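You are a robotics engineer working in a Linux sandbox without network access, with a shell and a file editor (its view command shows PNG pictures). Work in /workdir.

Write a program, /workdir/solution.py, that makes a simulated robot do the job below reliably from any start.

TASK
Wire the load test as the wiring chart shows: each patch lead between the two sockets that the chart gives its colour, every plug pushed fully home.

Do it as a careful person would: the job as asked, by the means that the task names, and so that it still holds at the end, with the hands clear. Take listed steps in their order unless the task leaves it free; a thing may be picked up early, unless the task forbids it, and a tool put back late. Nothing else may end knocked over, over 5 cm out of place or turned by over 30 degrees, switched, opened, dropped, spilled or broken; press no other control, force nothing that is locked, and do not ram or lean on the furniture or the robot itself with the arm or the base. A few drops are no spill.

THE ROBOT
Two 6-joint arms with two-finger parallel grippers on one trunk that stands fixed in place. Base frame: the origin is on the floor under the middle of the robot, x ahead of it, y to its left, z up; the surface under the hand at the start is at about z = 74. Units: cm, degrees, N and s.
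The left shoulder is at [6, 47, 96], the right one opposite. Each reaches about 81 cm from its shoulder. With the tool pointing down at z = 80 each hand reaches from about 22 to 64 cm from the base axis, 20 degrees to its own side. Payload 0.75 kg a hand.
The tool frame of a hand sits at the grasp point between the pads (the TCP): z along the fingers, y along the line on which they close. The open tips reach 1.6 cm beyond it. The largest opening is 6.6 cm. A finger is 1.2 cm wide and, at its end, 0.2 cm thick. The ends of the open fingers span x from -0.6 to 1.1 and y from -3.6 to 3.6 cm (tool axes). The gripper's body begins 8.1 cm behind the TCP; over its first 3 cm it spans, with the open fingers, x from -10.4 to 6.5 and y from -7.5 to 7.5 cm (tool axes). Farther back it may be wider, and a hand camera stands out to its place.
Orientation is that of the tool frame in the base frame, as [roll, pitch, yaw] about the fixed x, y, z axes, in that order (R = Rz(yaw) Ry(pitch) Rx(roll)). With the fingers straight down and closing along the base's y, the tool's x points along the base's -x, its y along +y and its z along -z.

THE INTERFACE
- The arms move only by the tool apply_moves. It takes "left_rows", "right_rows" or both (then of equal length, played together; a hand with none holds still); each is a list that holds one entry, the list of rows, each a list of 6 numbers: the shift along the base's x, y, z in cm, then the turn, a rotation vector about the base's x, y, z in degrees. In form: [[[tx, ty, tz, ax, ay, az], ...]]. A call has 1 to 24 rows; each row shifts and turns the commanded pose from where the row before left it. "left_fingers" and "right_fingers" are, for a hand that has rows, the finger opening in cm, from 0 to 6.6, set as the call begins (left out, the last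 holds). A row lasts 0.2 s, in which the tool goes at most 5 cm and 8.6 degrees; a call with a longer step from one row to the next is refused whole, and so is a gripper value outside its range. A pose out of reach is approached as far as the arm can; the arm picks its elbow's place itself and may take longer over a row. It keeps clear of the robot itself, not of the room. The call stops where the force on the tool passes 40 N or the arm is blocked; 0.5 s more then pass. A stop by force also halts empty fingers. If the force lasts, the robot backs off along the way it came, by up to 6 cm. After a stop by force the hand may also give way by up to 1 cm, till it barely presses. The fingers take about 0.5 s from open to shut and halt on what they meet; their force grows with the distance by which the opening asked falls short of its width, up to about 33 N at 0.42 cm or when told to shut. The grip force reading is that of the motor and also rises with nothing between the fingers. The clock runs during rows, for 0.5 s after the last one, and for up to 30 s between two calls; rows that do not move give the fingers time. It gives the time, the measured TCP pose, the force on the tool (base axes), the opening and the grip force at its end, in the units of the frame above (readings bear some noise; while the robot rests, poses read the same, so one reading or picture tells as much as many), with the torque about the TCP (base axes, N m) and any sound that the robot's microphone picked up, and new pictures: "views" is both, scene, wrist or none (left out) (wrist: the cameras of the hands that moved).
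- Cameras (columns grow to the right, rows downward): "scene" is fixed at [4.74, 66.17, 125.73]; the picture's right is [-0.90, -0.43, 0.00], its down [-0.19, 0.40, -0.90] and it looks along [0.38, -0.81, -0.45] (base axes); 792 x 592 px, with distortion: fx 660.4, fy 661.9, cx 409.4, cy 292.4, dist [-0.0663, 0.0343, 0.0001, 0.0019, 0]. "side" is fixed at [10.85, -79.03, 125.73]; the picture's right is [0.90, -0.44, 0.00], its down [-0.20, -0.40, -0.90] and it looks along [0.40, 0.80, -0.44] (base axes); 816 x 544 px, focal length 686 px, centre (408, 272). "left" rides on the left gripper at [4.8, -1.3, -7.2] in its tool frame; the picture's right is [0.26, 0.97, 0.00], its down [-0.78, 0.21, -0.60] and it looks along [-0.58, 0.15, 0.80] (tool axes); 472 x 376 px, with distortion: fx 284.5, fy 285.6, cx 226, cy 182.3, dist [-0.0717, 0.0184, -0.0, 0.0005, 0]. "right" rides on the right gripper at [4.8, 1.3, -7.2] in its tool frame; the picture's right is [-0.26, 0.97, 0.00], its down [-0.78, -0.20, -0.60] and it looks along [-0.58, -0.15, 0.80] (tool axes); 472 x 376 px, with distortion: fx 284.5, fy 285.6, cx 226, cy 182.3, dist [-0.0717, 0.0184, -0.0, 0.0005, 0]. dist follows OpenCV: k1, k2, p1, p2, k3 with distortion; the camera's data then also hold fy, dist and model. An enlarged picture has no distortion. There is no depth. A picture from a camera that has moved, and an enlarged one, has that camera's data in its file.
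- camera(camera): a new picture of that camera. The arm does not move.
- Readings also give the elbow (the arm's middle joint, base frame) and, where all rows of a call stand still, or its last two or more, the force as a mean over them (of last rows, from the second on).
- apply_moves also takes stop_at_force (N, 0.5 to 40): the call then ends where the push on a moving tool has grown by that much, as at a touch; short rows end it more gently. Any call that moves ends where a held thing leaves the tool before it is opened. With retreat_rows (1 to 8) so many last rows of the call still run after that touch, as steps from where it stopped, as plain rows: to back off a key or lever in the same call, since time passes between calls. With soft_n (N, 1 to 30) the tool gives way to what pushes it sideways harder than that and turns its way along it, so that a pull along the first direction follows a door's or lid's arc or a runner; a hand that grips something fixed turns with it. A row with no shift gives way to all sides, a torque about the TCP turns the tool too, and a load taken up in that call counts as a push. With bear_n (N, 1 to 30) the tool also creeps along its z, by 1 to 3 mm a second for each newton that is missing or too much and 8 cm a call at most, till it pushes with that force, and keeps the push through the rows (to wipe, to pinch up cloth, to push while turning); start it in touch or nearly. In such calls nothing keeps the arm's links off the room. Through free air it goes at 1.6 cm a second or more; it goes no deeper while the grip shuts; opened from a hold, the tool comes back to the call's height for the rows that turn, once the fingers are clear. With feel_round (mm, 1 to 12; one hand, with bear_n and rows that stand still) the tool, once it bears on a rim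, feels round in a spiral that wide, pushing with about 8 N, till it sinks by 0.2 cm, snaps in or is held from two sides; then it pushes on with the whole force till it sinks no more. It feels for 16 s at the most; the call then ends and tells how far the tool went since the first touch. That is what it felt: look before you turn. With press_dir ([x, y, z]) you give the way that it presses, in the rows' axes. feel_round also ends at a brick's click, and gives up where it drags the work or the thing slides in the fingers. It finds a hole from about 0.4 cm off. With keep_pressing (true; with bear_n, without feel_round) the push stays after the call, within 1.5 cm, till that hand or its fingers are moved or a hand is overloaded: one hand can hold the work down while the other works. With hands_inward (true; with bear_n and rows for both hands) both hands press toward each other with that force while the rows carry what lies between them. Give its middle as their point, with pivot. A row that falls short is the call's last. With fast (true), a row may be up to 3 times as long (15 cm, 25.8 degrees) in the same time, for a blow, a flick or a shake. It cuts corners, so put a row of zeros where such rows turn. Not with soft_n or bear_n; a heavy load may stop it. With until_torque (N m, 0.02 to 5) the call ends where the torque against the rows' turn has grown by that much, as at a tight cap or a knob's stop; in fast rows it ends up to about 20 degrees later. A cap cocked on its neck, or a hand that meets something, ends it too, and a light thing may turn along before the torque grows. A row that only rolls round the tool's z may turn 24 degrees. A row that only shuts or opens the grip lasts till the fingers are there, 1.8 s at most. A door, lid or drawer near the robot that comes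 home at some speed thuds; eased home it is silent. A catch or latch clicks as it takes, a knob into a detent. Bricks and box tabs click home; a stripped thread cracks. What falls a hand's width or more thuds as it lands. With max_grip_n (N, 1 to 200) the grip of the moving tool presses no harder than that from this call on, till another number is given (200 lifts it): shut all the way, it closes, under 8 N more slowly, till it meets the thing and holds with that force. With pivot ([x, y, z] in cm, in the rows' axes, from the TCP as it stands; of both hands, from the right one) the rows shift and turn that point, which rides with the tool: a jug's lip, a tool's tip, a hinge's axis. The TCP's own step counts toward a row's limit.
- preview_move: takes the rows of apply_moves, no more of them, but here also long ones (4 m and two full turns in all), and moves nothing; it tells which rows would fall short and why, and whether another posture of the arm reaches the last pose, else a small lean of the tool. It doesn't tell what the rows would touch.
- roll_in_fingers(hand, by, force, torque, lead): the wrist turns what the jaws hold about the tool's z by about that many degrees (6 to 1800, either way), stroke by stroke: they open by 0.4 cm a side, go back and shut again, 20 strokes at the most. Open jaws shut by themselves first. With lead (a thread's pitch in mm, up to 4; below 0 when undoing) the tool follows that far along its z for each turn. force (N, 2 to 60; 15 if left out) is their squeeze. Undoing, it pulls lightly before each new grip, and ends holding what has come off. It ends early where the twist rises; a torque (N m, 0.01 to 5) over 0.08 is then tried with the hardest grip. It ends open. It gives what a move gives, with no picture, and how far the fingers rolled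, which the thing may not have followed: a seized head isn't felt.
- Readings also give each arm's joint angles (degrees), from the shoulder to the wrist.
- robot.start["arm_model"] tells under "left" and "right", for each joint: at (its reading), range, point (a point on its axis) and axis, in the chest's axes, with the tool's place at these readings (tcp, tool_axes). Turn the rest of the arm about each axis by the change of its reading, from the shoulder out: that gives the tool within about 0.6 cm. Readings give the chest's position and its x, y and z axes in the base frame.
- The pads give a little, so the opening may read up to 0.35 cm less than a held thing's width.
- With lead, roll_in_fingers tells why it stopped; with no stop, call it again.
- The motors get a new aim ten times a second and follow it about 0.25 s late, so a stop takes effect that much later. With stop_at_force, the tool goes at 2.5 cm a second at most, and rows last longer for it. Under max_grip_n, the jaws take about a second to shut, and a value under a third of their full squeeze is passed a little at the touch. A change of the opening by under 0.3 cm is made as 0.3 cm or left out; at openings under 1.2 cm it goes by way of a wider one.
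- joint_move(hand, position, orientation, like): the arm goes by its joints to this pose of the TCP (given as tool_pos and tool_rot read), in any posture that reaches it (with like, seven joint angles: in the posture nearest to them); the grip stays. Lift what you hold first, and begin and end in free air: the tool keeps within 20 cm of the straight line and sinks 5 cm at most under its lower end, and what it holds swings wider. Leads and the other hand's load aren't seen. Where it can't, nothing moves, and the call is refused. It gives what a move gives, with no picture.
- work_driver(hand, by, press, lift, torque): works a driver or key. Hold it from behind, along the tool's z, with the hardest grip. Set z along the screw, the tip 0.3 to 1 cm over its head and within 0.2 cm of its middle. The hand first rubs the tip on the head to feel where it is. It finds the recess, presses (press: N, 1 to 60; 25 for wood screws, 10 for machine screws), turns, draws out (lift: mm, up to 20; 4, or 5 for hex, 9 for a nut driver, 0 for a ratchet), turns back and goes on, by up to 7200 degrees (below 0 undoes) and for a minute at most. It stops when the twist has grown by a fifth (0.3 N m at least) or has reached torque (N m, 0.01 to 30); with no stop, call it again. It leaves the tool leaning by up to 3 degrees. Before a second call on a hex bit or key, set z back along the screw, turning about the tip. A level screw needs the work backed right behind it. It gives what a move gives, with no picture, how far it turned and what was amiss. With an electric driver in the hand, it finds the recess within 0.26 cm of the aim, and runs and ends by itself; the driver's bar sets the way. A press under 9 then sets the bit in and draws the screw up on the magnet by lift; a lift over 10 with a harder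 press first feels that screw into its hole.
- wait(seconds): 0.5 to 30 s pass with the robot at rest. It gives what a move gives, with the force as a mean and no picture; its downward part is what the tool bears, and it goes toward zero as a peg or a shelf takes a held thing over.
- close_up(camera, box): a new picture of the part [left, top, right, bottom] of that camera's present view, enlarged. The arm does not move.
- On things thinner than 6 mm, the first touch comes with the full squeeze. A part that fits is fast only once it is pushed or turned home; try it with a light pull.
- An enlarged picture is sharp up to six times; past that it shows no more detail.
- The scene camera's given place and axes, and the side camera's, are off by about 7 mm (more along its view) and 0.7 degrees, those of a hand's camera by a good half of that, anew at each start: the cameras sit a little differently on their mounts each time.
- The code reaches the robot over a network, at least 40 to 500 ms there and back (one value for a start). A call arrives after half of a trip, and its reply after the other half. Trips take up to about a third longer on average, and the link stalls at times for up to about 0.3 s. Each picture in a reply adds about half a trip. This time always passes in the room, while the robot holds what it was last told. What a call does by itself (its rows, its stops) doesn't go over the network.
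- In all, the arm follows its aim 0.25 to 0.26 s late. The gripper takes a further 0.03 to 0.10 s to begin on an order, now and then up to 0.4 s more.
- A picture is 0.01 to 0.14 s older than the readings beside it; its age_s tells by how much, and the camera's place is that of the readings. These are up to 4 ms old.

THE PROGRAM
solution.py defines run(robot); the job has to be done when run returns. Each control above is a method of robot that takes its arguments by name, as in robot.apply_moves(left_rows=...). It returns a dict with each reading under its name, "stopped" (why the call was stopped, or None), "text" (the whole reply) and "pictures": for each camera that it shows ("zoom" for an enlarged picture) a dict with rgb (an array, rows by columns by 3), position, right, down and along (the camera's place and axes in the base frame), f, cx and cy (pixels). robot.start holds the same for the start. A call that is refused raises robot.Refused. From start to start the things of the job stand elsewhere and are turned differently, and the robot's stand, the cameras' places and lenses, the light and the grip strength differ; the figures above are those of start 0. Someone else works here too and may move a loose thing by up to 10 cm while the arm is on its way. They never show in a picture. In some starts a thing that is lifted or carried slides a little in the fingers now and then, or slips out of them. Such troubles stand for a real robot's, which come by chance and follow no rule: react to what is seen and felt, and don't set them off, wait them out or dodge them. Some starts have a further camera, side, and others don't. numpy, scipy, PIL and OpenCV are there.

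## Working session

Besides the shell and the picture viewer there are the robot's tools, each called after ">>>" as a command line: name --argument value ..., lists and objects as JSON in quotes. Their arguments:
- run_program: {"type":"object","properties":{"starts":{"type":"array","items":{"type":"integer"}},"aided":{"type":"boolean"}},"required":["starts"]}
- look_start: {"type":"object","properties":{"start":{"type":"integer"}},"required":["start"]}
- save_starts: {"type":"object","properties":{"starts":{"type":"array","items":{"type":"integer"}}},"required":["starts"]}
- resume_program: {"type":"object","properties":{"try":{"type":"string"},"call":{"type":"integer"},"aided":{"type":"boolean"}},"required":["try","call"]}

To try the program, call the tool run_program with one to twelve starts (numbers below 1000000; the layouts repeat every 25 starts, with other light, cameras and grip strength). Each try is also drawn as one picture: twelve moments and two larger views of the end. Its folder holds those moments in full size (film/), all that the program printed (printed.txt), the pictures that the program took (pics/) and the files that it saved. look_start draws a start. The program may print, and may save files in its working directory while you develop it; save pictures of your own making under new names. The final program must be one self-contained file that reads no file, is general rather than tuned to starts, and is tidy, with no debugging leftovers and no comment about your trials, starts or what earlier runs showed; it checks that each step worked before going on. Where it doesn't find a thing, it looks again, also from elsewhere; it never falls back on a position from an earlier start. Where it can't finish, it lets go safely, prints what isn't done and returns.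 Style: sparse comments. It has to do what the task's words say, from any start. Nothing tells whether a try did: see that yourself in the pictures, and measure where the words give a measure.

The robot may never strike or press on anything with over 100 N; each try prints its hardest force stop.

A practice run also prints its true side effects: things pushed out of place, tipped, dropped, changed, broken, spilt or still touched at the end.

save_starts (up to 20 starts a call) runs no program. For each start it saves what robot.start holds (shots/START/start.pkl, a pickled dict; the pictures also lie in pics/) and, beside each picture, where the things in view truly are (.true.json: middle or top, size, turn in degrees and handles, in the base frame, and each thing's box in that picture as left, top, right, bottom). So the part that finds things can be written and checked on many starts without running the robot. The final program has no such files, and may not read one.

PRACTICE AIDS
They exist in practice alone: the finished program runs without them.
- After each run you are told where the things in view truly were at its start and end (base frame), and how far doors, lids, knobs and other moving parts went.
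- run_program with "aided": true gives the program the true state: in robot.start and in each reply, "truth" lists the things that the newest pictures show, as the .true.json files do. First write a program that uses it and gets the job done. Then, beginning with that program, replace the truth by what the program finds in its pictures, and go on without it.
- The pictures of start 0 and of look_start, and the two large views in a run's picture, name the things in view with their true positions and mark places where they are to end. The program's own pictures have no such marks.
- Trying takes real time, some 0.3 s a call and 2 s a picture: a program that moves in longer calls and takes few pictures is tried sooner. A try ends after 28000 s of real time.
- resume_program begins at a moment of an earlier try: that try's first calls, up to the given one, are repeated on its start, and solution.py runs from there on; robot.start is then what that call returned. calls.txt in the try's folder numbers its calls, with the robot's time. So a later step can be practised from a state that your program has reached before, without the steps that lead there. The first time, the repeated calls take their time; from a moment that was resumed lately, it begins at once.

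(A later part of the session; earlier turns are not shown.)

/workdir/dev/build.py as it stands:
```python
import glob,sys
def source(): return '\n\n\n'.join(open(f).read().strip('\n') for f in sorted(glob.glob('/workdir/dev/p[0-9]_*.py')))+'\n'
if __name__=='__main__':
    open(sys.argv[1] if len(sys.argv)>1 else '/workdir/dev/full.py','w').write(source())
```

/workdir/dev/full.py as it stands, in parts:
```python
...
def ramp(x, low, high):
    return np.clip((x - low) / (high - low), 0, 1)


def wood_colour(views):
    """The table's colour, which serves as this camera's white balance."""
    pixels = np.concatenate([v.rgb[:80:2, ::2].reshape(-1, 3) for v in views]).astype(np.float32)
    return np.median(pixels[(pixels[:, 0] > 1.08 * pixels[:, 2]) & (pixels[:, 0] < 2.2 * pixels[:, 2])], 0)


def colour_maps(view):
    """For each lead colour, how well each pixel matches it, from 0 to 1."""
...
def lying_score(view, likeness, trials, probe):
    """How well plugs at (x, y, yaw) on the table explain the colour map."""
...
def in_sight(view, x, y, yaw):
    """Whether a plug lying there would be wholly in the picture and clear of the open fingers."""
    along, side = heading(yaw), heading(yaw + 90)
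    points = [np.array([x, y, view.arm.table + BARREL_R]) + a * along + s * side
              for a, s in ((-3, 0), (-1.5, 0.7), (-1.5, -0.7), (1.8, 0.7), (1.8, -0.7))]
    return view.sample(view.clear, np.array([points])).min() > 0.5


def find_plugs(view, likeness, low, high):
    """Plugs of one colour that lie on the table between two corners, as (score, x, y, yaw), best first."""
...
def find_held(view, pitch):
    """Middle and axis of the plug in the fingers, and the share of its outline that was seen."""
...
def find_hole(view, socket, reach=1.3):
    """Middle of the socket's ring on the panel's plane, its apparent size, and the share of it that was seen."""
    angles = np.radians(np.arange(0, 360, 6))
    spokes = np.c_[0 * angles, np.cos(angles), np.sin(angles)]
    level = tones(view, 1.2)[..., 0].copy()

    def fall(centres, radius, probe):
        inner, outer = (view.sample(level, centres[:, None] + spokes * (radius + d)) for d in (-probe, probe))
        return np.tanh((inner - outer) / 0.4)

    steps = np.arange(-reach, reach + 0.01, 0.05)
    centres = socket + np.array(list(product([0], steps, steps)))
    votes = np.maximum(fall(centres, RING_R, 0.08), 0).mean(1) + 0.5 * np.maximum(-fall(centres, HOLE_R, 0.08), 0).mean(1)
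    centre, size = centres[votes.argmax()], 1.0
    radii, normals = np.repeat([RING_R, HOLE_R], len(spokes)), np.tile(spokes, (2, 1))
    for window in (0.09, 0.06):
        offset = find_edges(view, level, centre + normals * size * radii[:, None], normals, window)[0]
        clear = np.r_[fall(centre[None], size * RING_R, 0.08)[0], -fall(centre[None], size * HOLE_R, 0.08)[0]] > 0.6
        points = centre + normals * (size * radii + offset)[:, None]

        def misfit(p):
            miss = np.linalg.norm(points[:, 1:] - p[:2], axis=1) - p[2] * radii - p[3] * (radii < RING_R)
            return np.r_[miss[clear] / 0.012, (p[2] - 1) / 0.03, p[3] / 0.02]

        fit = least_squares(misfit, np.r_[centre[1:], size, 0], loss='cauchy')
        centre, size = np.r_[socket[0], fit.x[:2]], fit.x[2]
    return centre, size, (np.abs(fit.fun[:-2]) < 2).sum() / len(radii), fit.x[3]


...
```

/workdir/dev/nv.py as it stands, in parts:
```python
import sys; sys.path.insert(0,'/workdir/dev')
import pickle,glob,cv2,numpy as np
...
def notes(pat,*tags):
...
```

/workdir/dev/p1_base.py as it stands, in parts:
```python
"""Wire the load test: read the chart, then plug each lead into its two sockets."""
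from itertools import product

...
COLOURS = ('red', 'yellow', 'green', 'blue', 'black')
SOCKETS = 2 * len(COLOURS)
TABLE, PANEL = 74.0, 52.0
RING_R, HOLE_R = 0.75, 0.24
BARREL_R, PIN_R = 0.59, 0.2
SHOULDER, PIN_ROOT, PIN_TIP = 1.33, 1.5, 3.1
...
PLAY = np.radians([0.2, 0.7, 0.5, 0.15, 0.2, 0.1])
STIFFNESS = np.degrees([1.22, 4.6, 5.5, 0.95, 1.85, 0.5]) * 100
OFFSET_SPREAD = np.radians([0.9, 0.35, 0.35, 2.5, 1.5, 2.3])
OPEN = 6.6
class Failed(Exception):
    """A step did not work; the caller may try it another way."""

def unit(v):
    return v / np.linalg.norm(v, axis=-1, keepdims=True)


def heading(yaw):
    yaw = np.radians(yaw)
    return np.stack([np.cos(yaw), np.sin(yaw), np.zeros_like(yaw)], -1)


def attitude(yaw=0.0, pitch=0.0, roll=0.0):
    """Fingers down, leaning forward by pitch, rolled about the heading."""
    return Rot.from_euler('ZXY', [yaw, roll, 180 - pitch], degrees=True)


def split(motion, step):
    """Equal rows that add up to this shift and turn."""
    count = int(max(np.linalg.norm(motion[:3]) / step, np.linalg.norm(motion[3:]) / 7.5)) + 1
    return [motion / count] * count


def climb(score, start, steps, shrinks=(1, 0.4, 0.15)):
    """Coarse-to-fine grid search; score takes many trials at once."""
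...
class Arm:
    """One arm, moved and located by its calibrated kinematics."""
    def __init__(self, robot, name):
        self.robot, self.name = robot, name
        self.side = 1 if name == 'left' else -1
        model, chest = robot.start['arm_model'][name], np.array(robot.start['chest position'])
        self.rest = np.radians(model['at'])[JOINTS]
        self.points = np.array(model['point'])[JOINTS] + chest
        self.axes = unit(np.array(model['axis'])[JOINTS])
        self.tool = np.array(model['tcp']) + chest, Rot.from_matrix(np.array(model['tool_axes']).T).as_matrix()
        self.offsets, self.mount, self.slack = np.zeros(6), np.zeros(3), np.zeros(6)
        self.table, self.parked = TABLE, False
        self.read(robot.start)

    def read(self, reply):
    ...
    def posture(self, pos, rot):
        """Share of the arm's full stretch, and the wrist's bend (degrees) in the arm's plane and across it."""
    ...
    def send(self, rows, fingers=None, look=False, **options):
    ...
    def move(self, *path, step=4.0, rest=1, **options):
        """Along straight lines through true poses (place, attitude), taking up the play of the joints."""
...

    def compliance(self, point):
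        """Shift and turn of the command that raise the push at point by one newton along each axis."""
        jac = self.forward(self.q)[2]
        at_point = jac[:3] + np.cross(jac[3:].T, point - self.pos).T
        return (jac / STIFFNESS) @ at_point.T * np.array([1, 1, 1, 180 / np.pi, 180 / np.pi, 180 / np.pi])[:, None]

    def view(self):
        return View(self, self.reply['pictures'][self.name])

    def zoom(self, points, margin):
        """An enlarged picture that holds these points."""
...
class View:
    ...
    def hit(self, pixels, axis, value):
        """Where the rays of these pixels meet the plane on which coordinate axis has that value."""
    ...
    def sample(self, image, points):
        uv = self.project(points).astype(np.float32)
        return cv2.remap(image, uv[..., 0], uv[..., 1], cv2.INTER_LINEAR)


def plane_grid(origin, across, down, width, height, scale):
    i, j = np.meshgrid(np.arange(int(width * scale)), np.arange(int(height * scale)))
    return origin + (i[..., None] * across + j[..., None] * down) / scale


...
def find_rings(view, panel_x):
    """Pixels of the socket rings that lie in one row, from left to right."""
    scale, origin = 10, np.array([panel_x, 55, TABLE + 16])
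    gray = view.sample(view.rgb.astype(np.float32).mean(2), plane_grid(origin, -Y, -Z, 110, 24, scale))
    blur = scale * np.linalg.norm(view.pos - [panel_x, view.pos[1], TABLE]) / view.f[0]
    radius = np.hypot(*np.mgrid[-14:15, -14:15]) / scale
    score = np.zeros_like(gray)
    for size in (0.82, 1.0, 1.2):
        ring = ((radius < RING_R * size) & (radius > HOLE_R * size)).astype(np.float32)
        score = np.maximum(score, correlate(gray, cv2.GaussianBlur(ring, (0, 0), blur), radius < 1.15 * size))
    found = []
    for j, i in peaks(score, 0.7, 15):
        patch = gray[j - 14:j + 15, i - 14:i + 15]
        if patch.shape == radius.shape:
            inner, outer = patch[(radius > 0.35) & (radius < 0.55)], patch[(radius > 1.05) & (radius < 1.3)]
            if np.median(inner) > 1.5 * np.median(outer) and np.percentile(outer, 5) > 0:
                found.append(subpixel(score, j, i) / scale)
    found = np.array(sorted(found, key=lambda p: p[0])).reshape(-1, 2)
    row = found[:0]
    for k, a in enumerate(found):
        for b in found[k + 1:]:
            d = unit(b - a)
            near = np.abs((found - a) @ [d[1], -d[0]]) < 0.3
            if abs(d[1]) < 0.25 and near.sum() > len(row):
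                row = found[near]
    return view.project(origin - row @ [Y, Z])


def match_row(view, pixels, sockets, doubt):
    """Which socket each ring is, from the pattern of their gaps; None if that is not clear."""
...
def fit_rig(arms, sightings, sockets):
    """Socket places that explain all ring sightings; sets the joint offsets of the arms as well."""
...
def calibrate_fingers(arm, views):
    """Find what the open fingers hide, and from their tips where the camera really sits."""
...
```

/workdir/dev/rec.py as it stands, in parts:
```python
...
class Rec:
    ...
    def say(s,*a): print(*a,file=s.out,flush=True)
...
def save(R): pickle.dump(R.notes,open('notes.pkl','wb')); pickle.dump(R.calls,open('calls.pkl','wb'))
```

View /workdir/v/a.png

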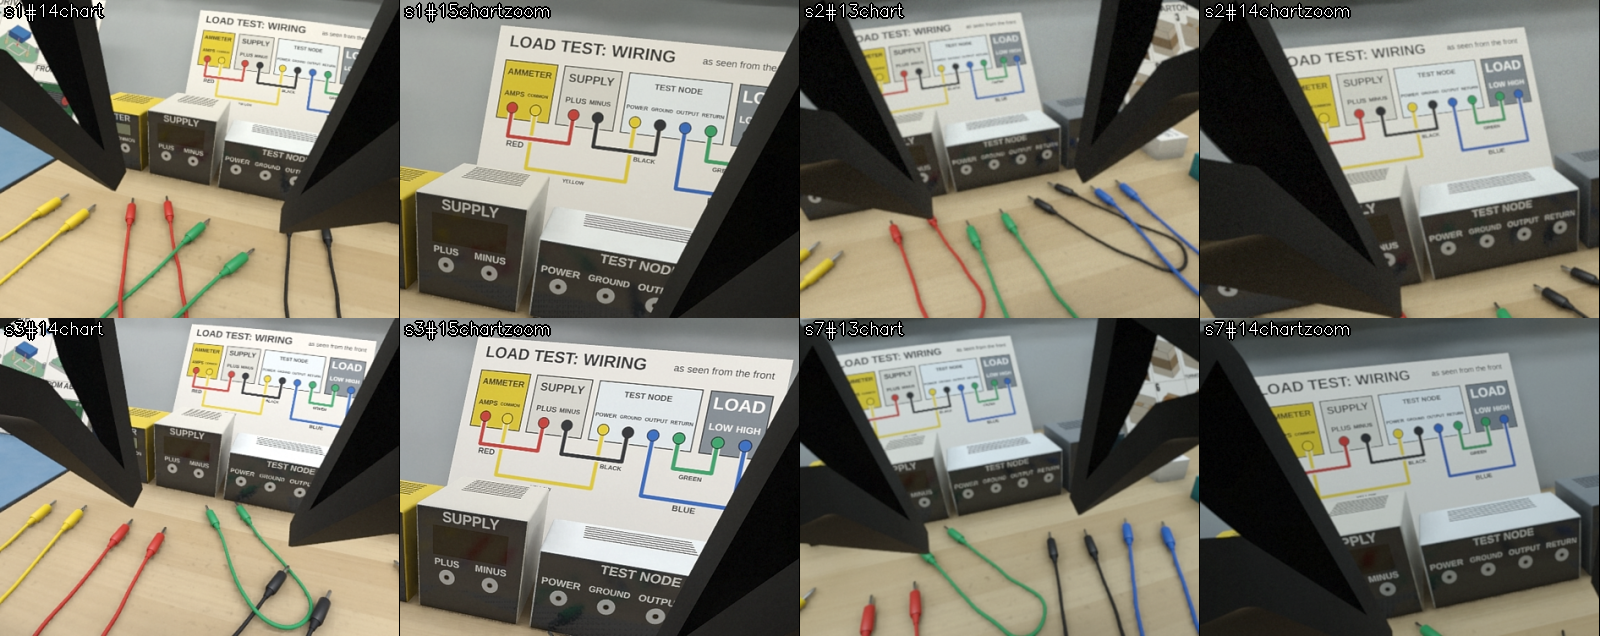

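```bash
cd /workdir; python3 - <<'E'
s=open('dev/p1_base.py').read()
s=s.replace("RING_R, HOLE_R = 0.75, 0.24","RING_R, HOLE_R = 0.8, 0.235")
s=s.replace("[1.22, 4.6, 5.5, 0.95, 1.85, 0.5]","[1.33, 4.0, 5.0, 0.93, 1.8, 0.5]")
s=s.replace("for size in (0.82, 1.0, 1.2):\n        ring = ((radius < RING_R * size) & (radius > HOLE_R * size))","for size in (0.77, 0.94, 1.12):\n        ring = ((radius < RING_R * size) & (radius > HOLE_R * size))").replace("radius < 1.15 * size","radius < 1.23 * size")
old=s[s.index("    def compliance("):s.index("    def view(")]
new='''    def bear(self, force, advance=0.0):
        """Put the command so far beyond the hand that the soft joints push a held plug straight with this force."""
        pos, rot, jac = self.forward(self.q)
        pin = rot @ [-1.5, 0, 2.3]
        torques = (jac[:3] + np.cross(jac[3:].T, pin).T).T @ force
        ahead, turned, _ = self.forward(self.q + torques / STIFFNESS)
        lead = np.r_[ahead - pos, Rot.from_matrix(turned @ rot.T).as_rotvec(degrees=True)]
        rows = split(np.r_[advance * X, 0, 0, 0], 0.35) if advance else []
        rows += split(lead - self.lead, 0.45 if np.any(force) else 1.5) + [np.zeros(6)] * 2
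        self.send(rows[-24:])
        self.lead = lead * (not self.reply['stopped'])
        return self.reply

'''
s=s.replace(old,new)
s=s.replace("self.offsets, self.mount, self.slack = np.zeros(6), np.zeros(3), np.zeros(6)","self.offsets, self.slack, self.lead = np.zeros((3, 6))\n        self.mount = np.zeros(3)")
s=s.replace("self.table, self.parked = TABLE, False","self.table, self.touched, self.parked = TABLE, False, False")
s=s.replace("self.send(rows[-24:])","self.send(rows)")
s+='''

def read_chart(view, middle):
    """Lead colours of the sockets from left to right: lines across the chart that cut ten wires vote on them."""
    scale, votes = 10, Counter()
    hues = {'red': (1, 0, 0), 'yellow': (1, 0.8, 0), 'green': (0, 1, 0.4), 'blue': (0, 0.35, 1)}
    for tilt in (-0.04, -0.02, 0, 0.02, 0.04):
        grid = plane_grid(middle + [15, 30, 24 - 30 * tilt], tilt * Z - Y, -Z, 60, 28, scale)
        flat = cv2.GaussianBlur(view.sample(view.rgb.astype(np.float32), grid), (0, 0), 0.8)
        paper = cv2.morphologyEx(flat, cv2.MORPH_CLOSE, np.ones((1, 13), np.uint8)) + 1
        tint = flat / paper
        ink = (tint.min(2) < 0.7) & (paper.min(2) > 0.6 * np.percentile(paper.min(2), 95))
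        for row, marks in zip(tint, ink):
            ends = np.flatnonzero(np.diff(np.r_[0, marks, 0])).reshape(-1, 2)
            names = []
            for a, b in ends:
                c = row[a + row[a:b].min(1).argmin()]
                hue = (c - c.min()) / (np.ptp(c) + 1e-6)
                names.append('black' if np.ptp(c) < 0.25 * (1 - c.min())
                             else min(hues, key=lambda name: np.linalg.norm(hue - hues[name])))
            for k in range(len(names) - SOCKETS + 1):
                gaps = np.diff(ends[k:k + SOCKETS].mean(1))
                if sorted(names[k:k + SOCKETS]) == sorted(COLOURS * 2) and gaps.max() < 2.2 * gaps.min():
                    votes[tuple(names[k:k + SOCKETS])] += 1
    (wiring, count), (_, rival) = (votes.most_common(2) + [(None, 0)] * 2)[:2]
    return wiring if count >= 4 + 2 * rival else None
'''
s=s.replace("from itertools import product","from collections import Counter\nfrom itertools import permutations, product")
open('dev/p1_base.py','w').write(s)
s=open('dev/p3_held.py').read()
s=s.replace("np.abs(fit.fun[:-2]) < 2).sum() / len(radii), fit.x[3]","np.abs(fit.fun[:-2]) < 2).sum() / len(radii)")
open('dev/p3_held.py','w').write(s)
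E
cat > dev/p4_hand.py <<'E'
GRIP_BEHIND = 0.6


def touch_height(pitch, roll, opening=2.6):
    """Height of the TCP when the fingertips meet the table."""
    pitch, roll = np.radians([pitch, roll])
    return (1.6 * np.cos(pitch) + 0.85 * np.sin(pitch)) * np.cos(roll) + opening / 2 * abs(np.sin(roll))


def grasp_pose(arm, plug, grip, opening=2.6):
    """Pose of the hand with its tips on the table beside the plug; grip is (pitch, roll, turn from the plug's heading)."""
    pitch, roll, turn = grip
    yaw, height = (plug[3] + turn + 180) % 360 - 180, touch_height(pitch, roll, opening)
    behind = GRIP_BEHIND * heading(plug[3]) - (25 - pitch) / 50 * heading(yaw)
    aside = (height - BARREL_R) * np.tan(np.radians(roll)) * heading(yaw - 90)
    return np.r_[plug[1:3], arm.table + height] - behind + aside, attitude(yaw, pitch, roll)


def way_down(view, colour, plug, grip, panel):
    """Where along the plug the fingertips can best come down among the other leads: (along, left gap, right gap)."""
    maps = colour_maps(view)
    clutter = np.max(list(maps.values()), 0) * view.clear
    foreign = np.max([m for c, m in maps.items() if c != colour], 0) * view.clear
    forward, left = heading(plug[3] + grip[2]), heading(plug[3] + grip[2] + 90)
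    sole = np.linspace(-0.4, 1.5, 9)[:, None, None] * forward
    options = []
    for along in np.arange(-4, 3.1, 0.5):
        centre = np.r_[plug[1:3], view.arm.table + 0.5] + (along - GRIP_BEHIND) * heading(plug[3])
        if along > 0 and centre[0] > panel - 3:
            continue
        cost, gaps = 0.25 * abs(along), []
        for side in (left, -left):
            def cost_of(gap):
                under = view.sample(clutter, centre + sole + np.array([gap - 0.15, gap + 0.1, gap + 0.4])[:, None] * side)
                within = view.sample(foreign, centre + sole + np.linspace(0, gap, 5)[:, None] * side)
                return 3 * np.sort(under.ravel())[-3:].mean() + 3 * within.mean() + 0.8 * (1.3 - gap)

            gaps.append(min((1.3, 1.1, 0.95), key=cost_of))
            cost += cost_of(gaps[-1])
        options.append((cost, along, *gaps))
    return min(options)[1:]


def lower(arm, height):
    """Down until the fingertips touch; says whether they got to the table."""
    for push in (4, 6, 9):
        before = arm.pos[2]
        arm.send([[0, 0, -0.15, 0, 0, 0]] * 24, stop_at_force=push)
        above = arm.pos[2] - arm.table - height
        if above < (0.25 if arm.touched else -0.3) or (push > 4 and above < 0.7 and before - arm.pos[2] < 0.12):
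            break
    if above < (0.3 if arm.touched else 0.7):
        arm.table, arm.touched = arm.table + above * (0.5 if arm.touched else 1), True
        return 0.0
    return above


def offset_seen(view, colour, plug):
    """How far the plug between the open fingers is from where it was thought to be."""
    likeness = colour_maps(view)[colour]
    best, score = climb(lambda t, s: lying_score(view, likeness, t, 0.12 + 0.15 * s), plug[1:], [0.3, 0.3, 4])
    return np.r_[0, best - plug[1:]] * (score > 0.6)
E
cat > dev/p5_job.py <<'E'
SURE, LIKELY = 0.62, 0.45


def strain(arm, poses, panel):
    """What it costs to pass through these poses: near full stretch, a straight wrist or the instruments."""
    stretch, bend, sideways = np.transpose([arm.posture(*pose) for pose in poses])
    corners = np.vstack([pos + rot.apply(list(product((-10.4, 7), (-7.5, 7.5), [-8.1]))) for pos, rot in poses[:1]])
    if stretch.max() > 0.975 or ((corners[:, 0] > panel - 1) & (corners[:, 2] < TABLE + 11)).any():
        return np.inf
    return 30 * max(stretch.max() - 0.91, 0) + 0.3 * max(14 - np.hypot(np.maximum(bend, 0), sideways).min(), 0)


class Job:
    def __init__(self, robot):
        self.robot = robot
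        self.arms = [Arm(robot, 'left'), Arm(robot, 'right')]
        self.sockets = self.wiring = self.panel = None
        self.seated = set()
        self.lying = {colour: [] for colour in COLOURS}
        self.failures = Counter()

    def note(self, tag, **data):
        pass

    def ends(self, colour):
        return [k for k, c in enumerate(self.wiring) if c == colour]

    def free_sockets(self, colour):
        return [k for k in self.ends(colour) if k not in self.seated]

    def park(self, arm):
        if not arm.parked:
            arm.move(([25, 42 * arm.side, 104], attitude()), fingers=OPEN, rest=0)
            arm.parked = True

    def use(self, arm):
        self.park(self.arms[arm is self.arms[0]])
        arm.parked = False
        return arm

    def look(self, arm, place, pitch, inward=0):
        self.use(arm).move((np.array(place, float), attitude(-inward * arm.side, pitch)), fingers=OPEN, rest=2, look=True)
        return arm.view()

    def survey(self):
        """Calibrate both hands' cameras on the row of sockets, and find the sockets with them."""
        views, tops = [arm.view() for arm in self.arms], []
        for arm in self.arms:
            s = arm.side
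            views += [self.look(arm, place, 25) for place in ([29, 22 * s, 100], [38, 6 * s, 88], [29, 5 * s, 103])]
            tops += [self.look(arm, [29, y * s, 102], 0, 8) for y in (7, 24)]
            own = [v for v in views + tops if v.arm is arm]
            calibrate_fingers(arm, own)
            arm.wood = wood_colour(own[-2:])
        rings = [find_rings(view, PANEL) for view in views]
        view, pixels = max(zip(views, rings), key=lambda pair: len(pair[1]))
        if len(pixels) != SOCKETS:
            raise Failed('the sockets are not all seen')
        self.sockets = view.hit(pixels, 0, PANEL)
        for least, doubt in ((5, 4), (2, 1)):
            sightings = [(v, p, match_row(v, p, self.sockets, doubt)) for v, p in zip(views, rings) if len(p) >= least]
            self.sockets = fit_rig(self.arms, [s for s in sightings if s[2] is not None], self.sockets)
            for view in views + tops:
                view.place()
        self.panel = self.sockets[:, 0].mean()
        self.read_wiring()
        for view in tops:
            self.search(view)

    def read_wiring(self):
        middle = self.sockets.mean(0)
        near, far = self.arms[::-1 if middle[1] < 2 else 1]
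        for arm, x, inward in ((near, 25, 10), (near, 22, 16), (near, 22, 4), (far, 24, 10), (far, 22, 20)):
            y = arm.side * max(arm.side * middle[1], -2)
            self.look(arm, [x, y, 94], 32, inward)
            view = arm.zoom(middle + [[17, 22, 18], [17, -22, 18], [13, 0, 6]], 8)
            self.wiring = read_chart(view, middle)
            self.note('chart', view=view, wiring=self.wiring)
            if self.wiring:
                return
        raise Failed('the chart cannot be read')

    def search(self, view, least=SURE):
        """Bring the list of lying plugs up to date with a picture taken with open fingers."""
        view.clear = view.arm.clear
        maps = colour_maps(view)
        low, high = (20, view.pos[1] - 30), (self.panel - 1, view.pos[1] + 30)
        for colour in COLOURS:
            count = len(self.free_sockets(colour))
            found = [p for p in find_plugs(view, maps[colour] * view.clear, low, high) if p[0] > least] if count else []
            unseen = [p for p in self.lying[colour] if not in_sight(view, *p[1:])
                      and all(np.linalg.norm(p[1:3] - other[1:3]) > 2 for other in found)]
            self.lying[colour] = (found + unseen)[:count]
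        self.note('search', view=view, lying=self.lying)

    def missing(self, colours):
        return [c for c in colours if len(self.lying[c]) < len(self.free_sockets(c))]

    def overlook(self, y, colours, arm=None):
        """Look down on the table about y, and farther afield while plugs of these colours are missing."""
        for shift, x, least in ((0, 29, SURE), (-14, 29, SURE), (14, 29, SURE), (0, 35, LIKELY), (-22, 29, LIKELY), (22, 29, LIKELY)):
            spot = np.clip(y + shift, self.sockets[-1, 1] - 5, self.sockets[0, 1] + 5)
            if arm is None or arm.side * spot < -6:
                arm = self.arms[int(spot < 0)]
            reach = max(arm.side * spot, 0.6 * (x - 29))
            self.search(self.look(arm, [x, arm.side * reach, 102], 0, 8 + 2 * (reach - arm.side * spot)), least)
            if not self.missing(colours):
                return

    def loop(self, colour):
        """Points on the table along the loop that this lead makes once it is plugged in."""
        a, b = self.sockets[self.ends(colour), 1]
        u = np.sin(np.linspace(-np.pi / 2, np.pi / 2, 25))
        return np.c_[self.panel - 2 - np.sqrt(235 - (a - b) ** 2 / 4) * np.sqrt(1 - np.abs(u) ** 2.5), (a + b + (a - b) * u) / 2]

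    def covering(self, first, second):
        """How much the finished loop of one lead would hinder the plugs of another."""
        loop, cost = self.loop(first), 0
        low, high = loop[:, 1].min(), loop[:, 1].max()
        beyond = max(max(low - y, y - high, 0) for y in self.sockets[self.ends(second), 1])
        for plug in self.lying[second]:
            cost += 2 * ramp(np.linalg.norm(loop - plug[1:3], axis=1).min(), 3.5, 1)
            cost += ramp(min(plug[2] - low, high - plug[2]), -2, 1) * ramp(plug[1], 32, 38) * (0.3 + 0.15 * beyond)
        return cost

    def next_lead(self):
        """A lead that is begun is finished first; else the order is taken in which finished loops hinder least."""
        left = [c for c in COLOURS if self.free_sockets(c)]
        costs = {(a, b): self.covering(a, b) for a, b in permutations(left, 2)}

        def cost(order):
            return (sum(costs[a, b] for k, a in enumerate(order) for b in order[k + 1:])
                    + 12 * len(self.free_sockets(order[0])) + 8 * max(self.failures[order[0]] - 1, 0) + 50 * (not self.lying[order[0]]))

        return min(permutations(left), key=cost)[0]

    def insertion(self, arm, socket, pitch):
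        """Cost and roll of the easiest pose at the socket."""
        home = self.sockets[socket] + [-2, 0, 1.4]
        return min((strain(arm, [(home, attitude(0, pitch, roll))], self.panel) + 0.003 * roll ** 2, roll)
                   for roll in -arm.side * np.arange(0, 31, 5))

    def grasps(self, arm, plug, pitch, goal, roll_there, turns):
        """Cost and grip of each way to take the plug up and carry it to the goal."""
        for roll, turn in product(-arm.side * np.array([0, 5, 10]), turns):
            place, rot = grasp_pose(arm, plug, (pitch, roll, turn))
            yaw = (plug[3] + turn + 180) % 360 - 180
            poses = [(place, rot)] + [(place + t * (goal - place) + 5 * Z,
                                       attitude((1 - t) * yaw, pitch, roll + t * (roll_there - roll))) for t in (0, 0.3, 0.6)]
            if abs(yaw) < 105:
                yield (strain(arm, poses, self.panel) + 0.01 * roll ** 2 + 0.06 * (25 - pitch) + 0.1 * min(abs(turn), 40),
                       (pitch, roll, turn))

    def awkward(self, colour, plug, socket):
        """What speaks against beginning the lead with this plug and socket."""
        cost = 0.1 * abs(plug[2] - self.sockets[socket, 1])
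        for partner in self.lying[colour]:
            if partner is not plug and len(self.free_sockets(colour)) == 2:
                way = 1 if socket == self.ends(colour)[0] else -1
                cost += 6 * (way * (plug[2] - partner[2]) < 0) + 0.8 * max(way * (partner[2] - self.sockets[socket, 1]) + 3.5, 0)
        return cost + 4 * self.failures[colour, tuple(np.round(plug[1:3] / 3))]

    def choose(self, colour):
        """The best (plug, arm, grip, socket, roll there); the socket is None if the plug has to be moved first."""
        options = []
        for plug, socket, arm in product(self.lying[colour], self.free_sockets(colour), self.arms):
            awkward = self.awkward(colour, plug, socket) + 0.3 * arm.parked
            for pitch in (25, 20, 15):
                there, roll = self.insertion(arm, socket, pitch)
                if np.isfinite(there):
                    options += [(awkward + there + cost, plug, arm, grip, socket, roll) for cost, grip in self.grasps(
                        arm, plug, pitch, self.sockets[socket] - [6, 0, 2], roll, (0, -12, 12, -24, 24))]
            for pitch, turns in ((25, (0, -24, 24)), (10, (0, -24, 24)), (0, (0, 180))):
                options += [(awkward + 9 + cost, plug, arm, grip, None, 0) for cost, grip in self.grasps(
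                    arm, plug, pitch, np.array([38, arm.side, TABLE + 2]), 0, turns)]
        cost, *best = min(options, key=lambda option: option[0], default=[np.inf])
        if not np.isfinite(cost):
            raise Failed(f'no {colour} plug is within reach')
        return best

    def examine(self, arm, colour, plug):
        """A close look from above, just before the plug is taken; returns the picture and the plug's place."""
        y = max(arm.side * plug[2], min(plug[1] - 47, 1))
        view = self.look(arm, [plug[1] - 5, arm.side * y, TABLE + 14], 15, 8 + 3 * (y - arm.side * plug[2]))
        view.clear = arm.clear
        found = find_plugs(view, colour_maps(view)[colour] * view.clear, plug[1:3] - 4, plug[1:3] + 4)
        found = [p for p in found if p[0] > LIKELY and np.linalg.norm(p[1:3] - plug[1:3]) < 1.5
                 and heading(p[3]) @ heading(plug[3]) > 0.94]
        self.note('examine', view=view, colour=colour, plug=plug, found=found)
        if not found:
            self.lying[colour] = [p for p in self.lying[colour] if p is not plug]
            self.search(view)
            raise Moved(f'the {colour} plug is not where it was')
        return view, found[0]

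    def pick(self, arm, colour, plug, grip):
        view, plug = self.examine(arm, colour, plug)
        along, left, right = way_down(view, colour, plug, grip, self.panel)
        opening, height = left + right, touch_height(*grip[:2], left + right)
        sideways = heading(plug[3] + grip[2] + 90)
        self.note('way', along=along, left=left, right=right)

        def above(along, lift):
            place, rot = grasp_pose(arm, plug, grip, opening)
            return place + along * heading(plug[3]) + (left - right) / 2 * sideways + lift * Z, rot

        place, rot = above(along, 7)
        arm.move((place + [min(self.panel - 6 - place[0], 0), 0, 2], rot), above(along, 4), above(along, 1.8),
                 step=2.5, rest=2, fingers=opening, look=True)
        for _ in range(3):
            plug = plug + offset_seen(arm.view(), colour, plug) * (abs(along) < 2.2)
            miss = (above(along, 0)[0] - arm.pos) @ sideways
            self.note('hover', view=arm.view(), colour=colour, plug=plug, miss=miss)
            if abs(miss) < min(left, right) - 0.8:
                break
            arm.move(above(along, 3.5), above(along, 1.8), step=1.5, rest=2, look=True)
        gap = lower(arm, height)
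        if gap > 0.55:
            raise Failed(f'something is in the way of the {colour} plug')
        lift = 0.15 * (gap == 0 and grip[1] == 0)
        for _ in range(3):
            slide = (above(0, 0)[0] - arm.pos) @ heading(plug[3])
            slide = slide * (abs(slide) > 0.35)
            arm.move((arm.pos + slide * heading(plug[3]) + lift * Z, arm.rot), step=0.7, rest=2, look=bool(slide))
            if not slide:
                break
            plug, lift = plug + offset_seen(arm.view(), colour, plug), 0
            self.note('slid', view=arm.view(), colour=colour, plug=plug, slide=slide)
        arm.grip(0)
        self.lying[colour] = [p for p in self.lying[colour] if np.linalg.norm(p[1:3] - plug[1:3]) > 2]
        self.note('grip', arm=arm, colour=colour, gap=gap)
        if not 0.85 < arm.width < 1.25:
            raise Failed(f'the {colour} plug is not in the fingers')
        back = arm.pos - 2 * heading(plug[3]) + 1.2 * Z
        return [(back, arm.rot), (np.array([min(back[0], self.panel - 6), back[1], TABLE + 9]), arm.rot)]

    def aim(self, arm, socket, pitch, reach):
        """The held plug's tip and axis, and the hole, all from one close picture."""
        if not 0.85 < arm.width < 1.25:
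            raise Failed('the plug has slipped out of the fingers')
        frame = arm.rot * attitude(0, pitch).inv()
        view = arm.zoom(np.array([arm.pos + frame.apply([-2.4, 0, -1.5]), self.sockets[socket] + 0.9 * Z]), 12)
        centre, axis, seen = find_held(view, pitch)
        hole, size, share = find_hole(view, self.sockets[socket] + arm.panel_error * X, reach)
        ahead = frame.inv().apply(centre - view.tcp)[0]
        self.note('aim', view=view, socket=socket, pitch=pitch, miss=hole - centre - PIN_TIP * axis, axis=np.degrees(axis[1:]), seen=seen, size=size, share=share, ahead=ahead)
        if seen < 0.45 or not -0.2 < ahead < 1.7:
            raise Failed('the plug sits badly in the fingers')
        return centre + PIN_TIP * axis, axis, view.pos + (hole - view.pos) / size ** 0.4 if share > 0.25 else None

    def line_up(self, arm, socket, pitch, reach):
        """Bring the pin square in front of the hole; returns what is left between them."""
        for attempt in range(7):
            tip, axis, hole = self.aim(arm, socket, pitch, reach if attempt == 0 else 0.7)
            if hole is None:
                arm.move((arm.pos + [-0.3, -0.5 * arm.side, 0], arm.rot), rest=2)
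                continue
            miss = hole - tip
            if miss[0] < 1.3 and np.hypot(*miss[1:]) < 0.12 + 0.015 * attempt and axis[0] > np.cos(np.radians(2.5)):
                return miss
            turn = Rot.from_rotvec(np.cross(axis, X) * (axis[0] < np.cos(np.radians(1.2))))
            goal, rot = hole - 0.75 * X + turn.apply(arm.pos - tip), turn * arm.rot
            arm.move((goal - 2 * X, rot), (goal, rot), step=1.0, rest=2)
        raise Failed('the pin cannot be lined up')

    def enter(self, arm, socket, pitch):
        """Put the pin into the hole under a light push; returns that push."""
        for attempt in range(4):
            gap = self.line_up(arm, socket, pitch, 1.3 if attempt == 0 else 0.7)[0]
            panel = arm.pos[0] + gap
            for push, advance, depth in ((6, gap + 0.5, 0.7), (10, 0, 0.6)):
                arm.bear(push * X, advance)
                if arm.pos[0] - panel > depth:
                    return push, panel + gap * 0 + 0.5
            self.note('missed', depth=arm.pos[0] - panel)
            self.aim(arm, socket, pitch, 0.7)
            arm.panel_error += 0.7 * np.clip(arm.pos[0] - panel - 0.1, -0.4, 0.3)
            arm.bear(0 * X, -0.6)
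            arm.move((arm.pos - 1.5 * X, arm.rot), step=1, rest=2)
        raise Failed('the pin does not find the hole')

    def push_home(self, arm, push, reached):
        """Raise the push until the plug snaps in, then let the arm relax; says whether it did."""
        while not (snapped := 'snap' in arm.reply.get('heard', '')):
            more = min(4, 36 - np.linalg.norm(arm.force))
            if more < 1.5 or push > 30 or arm.reply['stopped']:
                break
            push, advance, reached = push + more, arm.pos[0] - reached, arm.pos[0]
            arm.bear(push * X, max(advance, 0))
        self.note('pushed', load=push, heard=snapped)
        arm.bear(0 * X)
        return snapped

    def insert(self, arm, path, socket, pitch, roll):
        rot = attitude(0, pitch, roll)
        before = self.sockets[socket] - (PIN_TIP + GRIP_BEHIND + 2.7) * X + attitude(0, 0, roll).apply([0, -0.4 * arm.side, -1.4])
        arm.move(*path, (before + [-1, 0, 4], rot), (before - X, rot), (before, rot), step=2.5, rest=2)
        if self.push_home(arm, *self.enter(arm, socket, pitch)):
            return
        for _ in range(2):
            arm.grip(2.0)
            arm.move((arm.pos - 0.8 * X, arm.rot), step=1, rest=1)
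            arm.grip(0)
            if 0.85 < arm.width < 1.25 and self.push_home(arm, 6, arm.pos[0]):
                return
        raise Failed('the plug does not go home')

    def free_spot(self, colour, y):
        """A place near y on the table that is clear of loops and plugs."""
        loops = [self.loop(c) for c in COLOURS if c != colour and len(self.free_sockets(c)) < 2]
        taken = np.vstack([np.zeros((1, 2))] + loops + [p[1:3] for plugs in self.lying.values() for p in plugs])
        spots = np.array(list(product((33, 36, 39, 42), y + np.arange(-5, 6))))
        room = np.linalg.norm(spots[:, None] - taken, axis=2).min(1)
        return spots[(np.minimum(room, 4) - 0.1 * np.abs(spots - [39, y]).sum(1)).argmax()]

    def put_down(self, arm, path, spot, pitch, yaw=0):
        rot, height = attitude(yaw, pitch), touch_height(pitch, 0, 1.2)
        arm.move(*path, (np.r_[spot, TABLE + 9], rot), (np.r_[spot, arm.table + height + 1.5], rot), step=2.5)
        arm.send([[0, 0, -0.15, 0, 0, 0]] * 9, stop_at_force=6)

    def release(self, arm):
        arm.grip(2.4)
        up = -arm.rot.apply(Z)
        arm.move((arm.pos + 4 * up, arm.rot), (arm.pos + 4 * up + [-3, 0, 7], arm.rot), step=2.5, rest=0)

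    def do_plug(self, colour):
        plug, arm, grip, socket, roll = self.choose(colour)
        self.note('wire', colour=colour, plug=plug, socket=socket, arm=arm, grip=[int(g) for g in grip], roll=int(roll))
        watch = np.mean([p[2] for p in self.lying[colour] if p is not plug] or [plug[2]])
        try:
            path = self.pick(arm, colour, plug, grip)
            if socket is None:
                yaw = np.clip((plug[3] + 360) % 360 - 180 - 100 * np.sign(plug[3]), -100, 100) if grip[2] == 180 else 0
                self.put_down(arm, path, self.free_spot(colour, 4 * arm.side), grip[0], yaw)
            else:
                try:
                    self.insert(arm, path, socket, grip[0], roll)
                    self.seated.add(socket)
                except Failed:
                    if arm.width > 0.6:
                        back = arm.pos - 3.5 * X
                        spot = self.free_spot(colour, arm.side * max(arm.side * back[1], 3))
                        self.put_down(arm, [(back, arm.rot), (back + 3 * Z, arm.rot)], spot, grip[0])
                    raise
        except Moved as trouble:
            self.note('trouble', text=str(trouble))
            self.failures[colour] += 0.3
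            if self.missing([colour]):
                self.overlook(plug[2], [colour], arm)
            return
        except Failed as trouble:
            self.note('trouble', text=str(trouble))
            self.failures.update([colour, (colour, tuple(np.round(plug[1:3] / 3)))])
            watch = arm.pos[1]
        self.release(arm)
        if self.free_sockets(colour):
            self.lying[colour] = []
            self.overlook(0.75 * watch + 0.25 * arm.pos[1], [colour], arm)

    def work(self):
        self.survey()
        for _ in range(26):
            if len(self.seated) == SOCKETS:
                break
            for colour in self.missing(COLOURS)[:1]:
                if not any(self.lying[c] and len(self.free_sockets(c)) == 1 for c in COLOURS):
                    self.overlook(np.mean([p[2] for p in self.lying[colour]] or [self.sockets[self.ends(colour), 1].mean()]), [colour])
            colour = self.next_lead()
            try:
                self.do_plug(colour)
            except Failed as trouble:
                self.note('trouble', text=str(trouble))
                self.failures[colour] += 2
                self.lying[colour] = []
        for arm in self.arms:
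            self.park(arm)
E
rm dev/p4_job.py
python3 - <<'E'
s=open('/workdir/dev/p1_base.py').read()
s=s.replace('''def unit(''','''class Moved(Failed):
    """A plug no longer lies where it was seen."""


def unit(''',1).replace("self.mount = np.zeros(3)","self.mount, self.panel_error = np.zeros(3), 0.0")
open('/workdir/dev/p1_base.py','w').write(s)
E
cat > solution.py <<'E'
import sys,traceback; sys.path.insert(0,'/workdir/dev')
from full import *
import rec
class Dev(Job):
    note=rec.note
def run(robot):
    R=rec.Rec(robot); j=Dev(R)
    try: j.work()
    except Exception as e: R.say(traceback.format_exc()); print(repr(e))
    finally: print(len(j.seated),{k:v for k,v in j.failures.items() if type(k)==str},R.n); rec.save(R)
E
python3 dev/build.py; cat > /tmp/tc.py <<'E'
import sys; sys.path.insert(0,'/workdir/dev')
from nv import *
import time,types
for n in notes('015*','chartzoom'):
    t=time.time(); print(n['id'],read_chart(n['view'],n['sockets'].mean(0)),round(time.time()-t,1))
for s in (1,2,3,7):
    N=notes(f'015_start{s}'); n=[n for n in N if n['tag']=='search'][3]; j=Job.__new__(Job)
    j.arms=[[m['view'].arm for m in N if m['tag']=='search' and m['view'].arm.name==h][0] for h in('left','right')]
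    j.sockets=n['sockets']; j.panel=j.sockets[0,0]; j.wiring='red yellow red black yellow black blue green green blue'.split(); j.seated=set(); j.lying=n['lying']; j.failures=Counter()
    t=time.time(); c=j.next_lead(); o=j.choose(c); print(s,c,o[0],o[1].name,o[2:],j.missing(COLOURS),round(time.time()-t,1),j.free_spot(c,3))
    v=n['view']; print(way_down(v,'blue',j.lying['blue'][0],(25,0,0),j.panel))
E
python3 /tmp/tc.py
```

```text
015s1#15 None 0.7
015s2#14 None 0.4
015s3#15 ('red', 'yellow', 'red', 'black', 'yellow', 'black', 'blue', 'green', 'green', 'blue') 0.5
015s7#14 None 0.6
1 green [  0.89  37.95   0.95 -34.4 ] right [(25, np.int64(10), 0), 8, np.int64(0)] [] 0.4 [42  2]
(np.float64(0.0), 1.3, 1.3)
2 green [ 0.79 42.14 -5.75 11.4 ] right [(25, np.int64(0), 0), 8, np.int64(0)] [] 0.4 [39  3]
(np.float64(1.0), 1.3, 1.3)
3 red [ 0.95 39.22 21.19 -1.  ] left [(25, np.int64(0), 0), 0, np.int64(0)] [] 0.2 [42  3]
(np.float64(0.0), 1.3, 1.3)
7 black [  0.93  40.12 -10.18 -13.8 ] left [(25, np.int64(-10), 0), 3, np.int64(0)] ['red'] 0.4 [39  3]
(np.float64(0.0), 1.3, 1.3)
```

```bash
cd /workdir; python3 - <<'E'
s=open('/workdir/dev/p5_job.py').read()
s=s.replace("panel + gap * 0 + 0.5","panel + 0.5")
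s=s.replace('''            push, advance, reached = push + more, arm.pos[0] - reached, arm.pos[0]
            arm.bear(push * X, max(advance, 0))
''','''            advance = max(arm.pos[0] - reached, 0)
            push, reached = push + more, reached + advance
            arm.bear(push * X, advance)
''')
open('/workdir/dev/p5_job.py','w').write(s)
E
python3 dev/build.py
```

```text
(no output)
```

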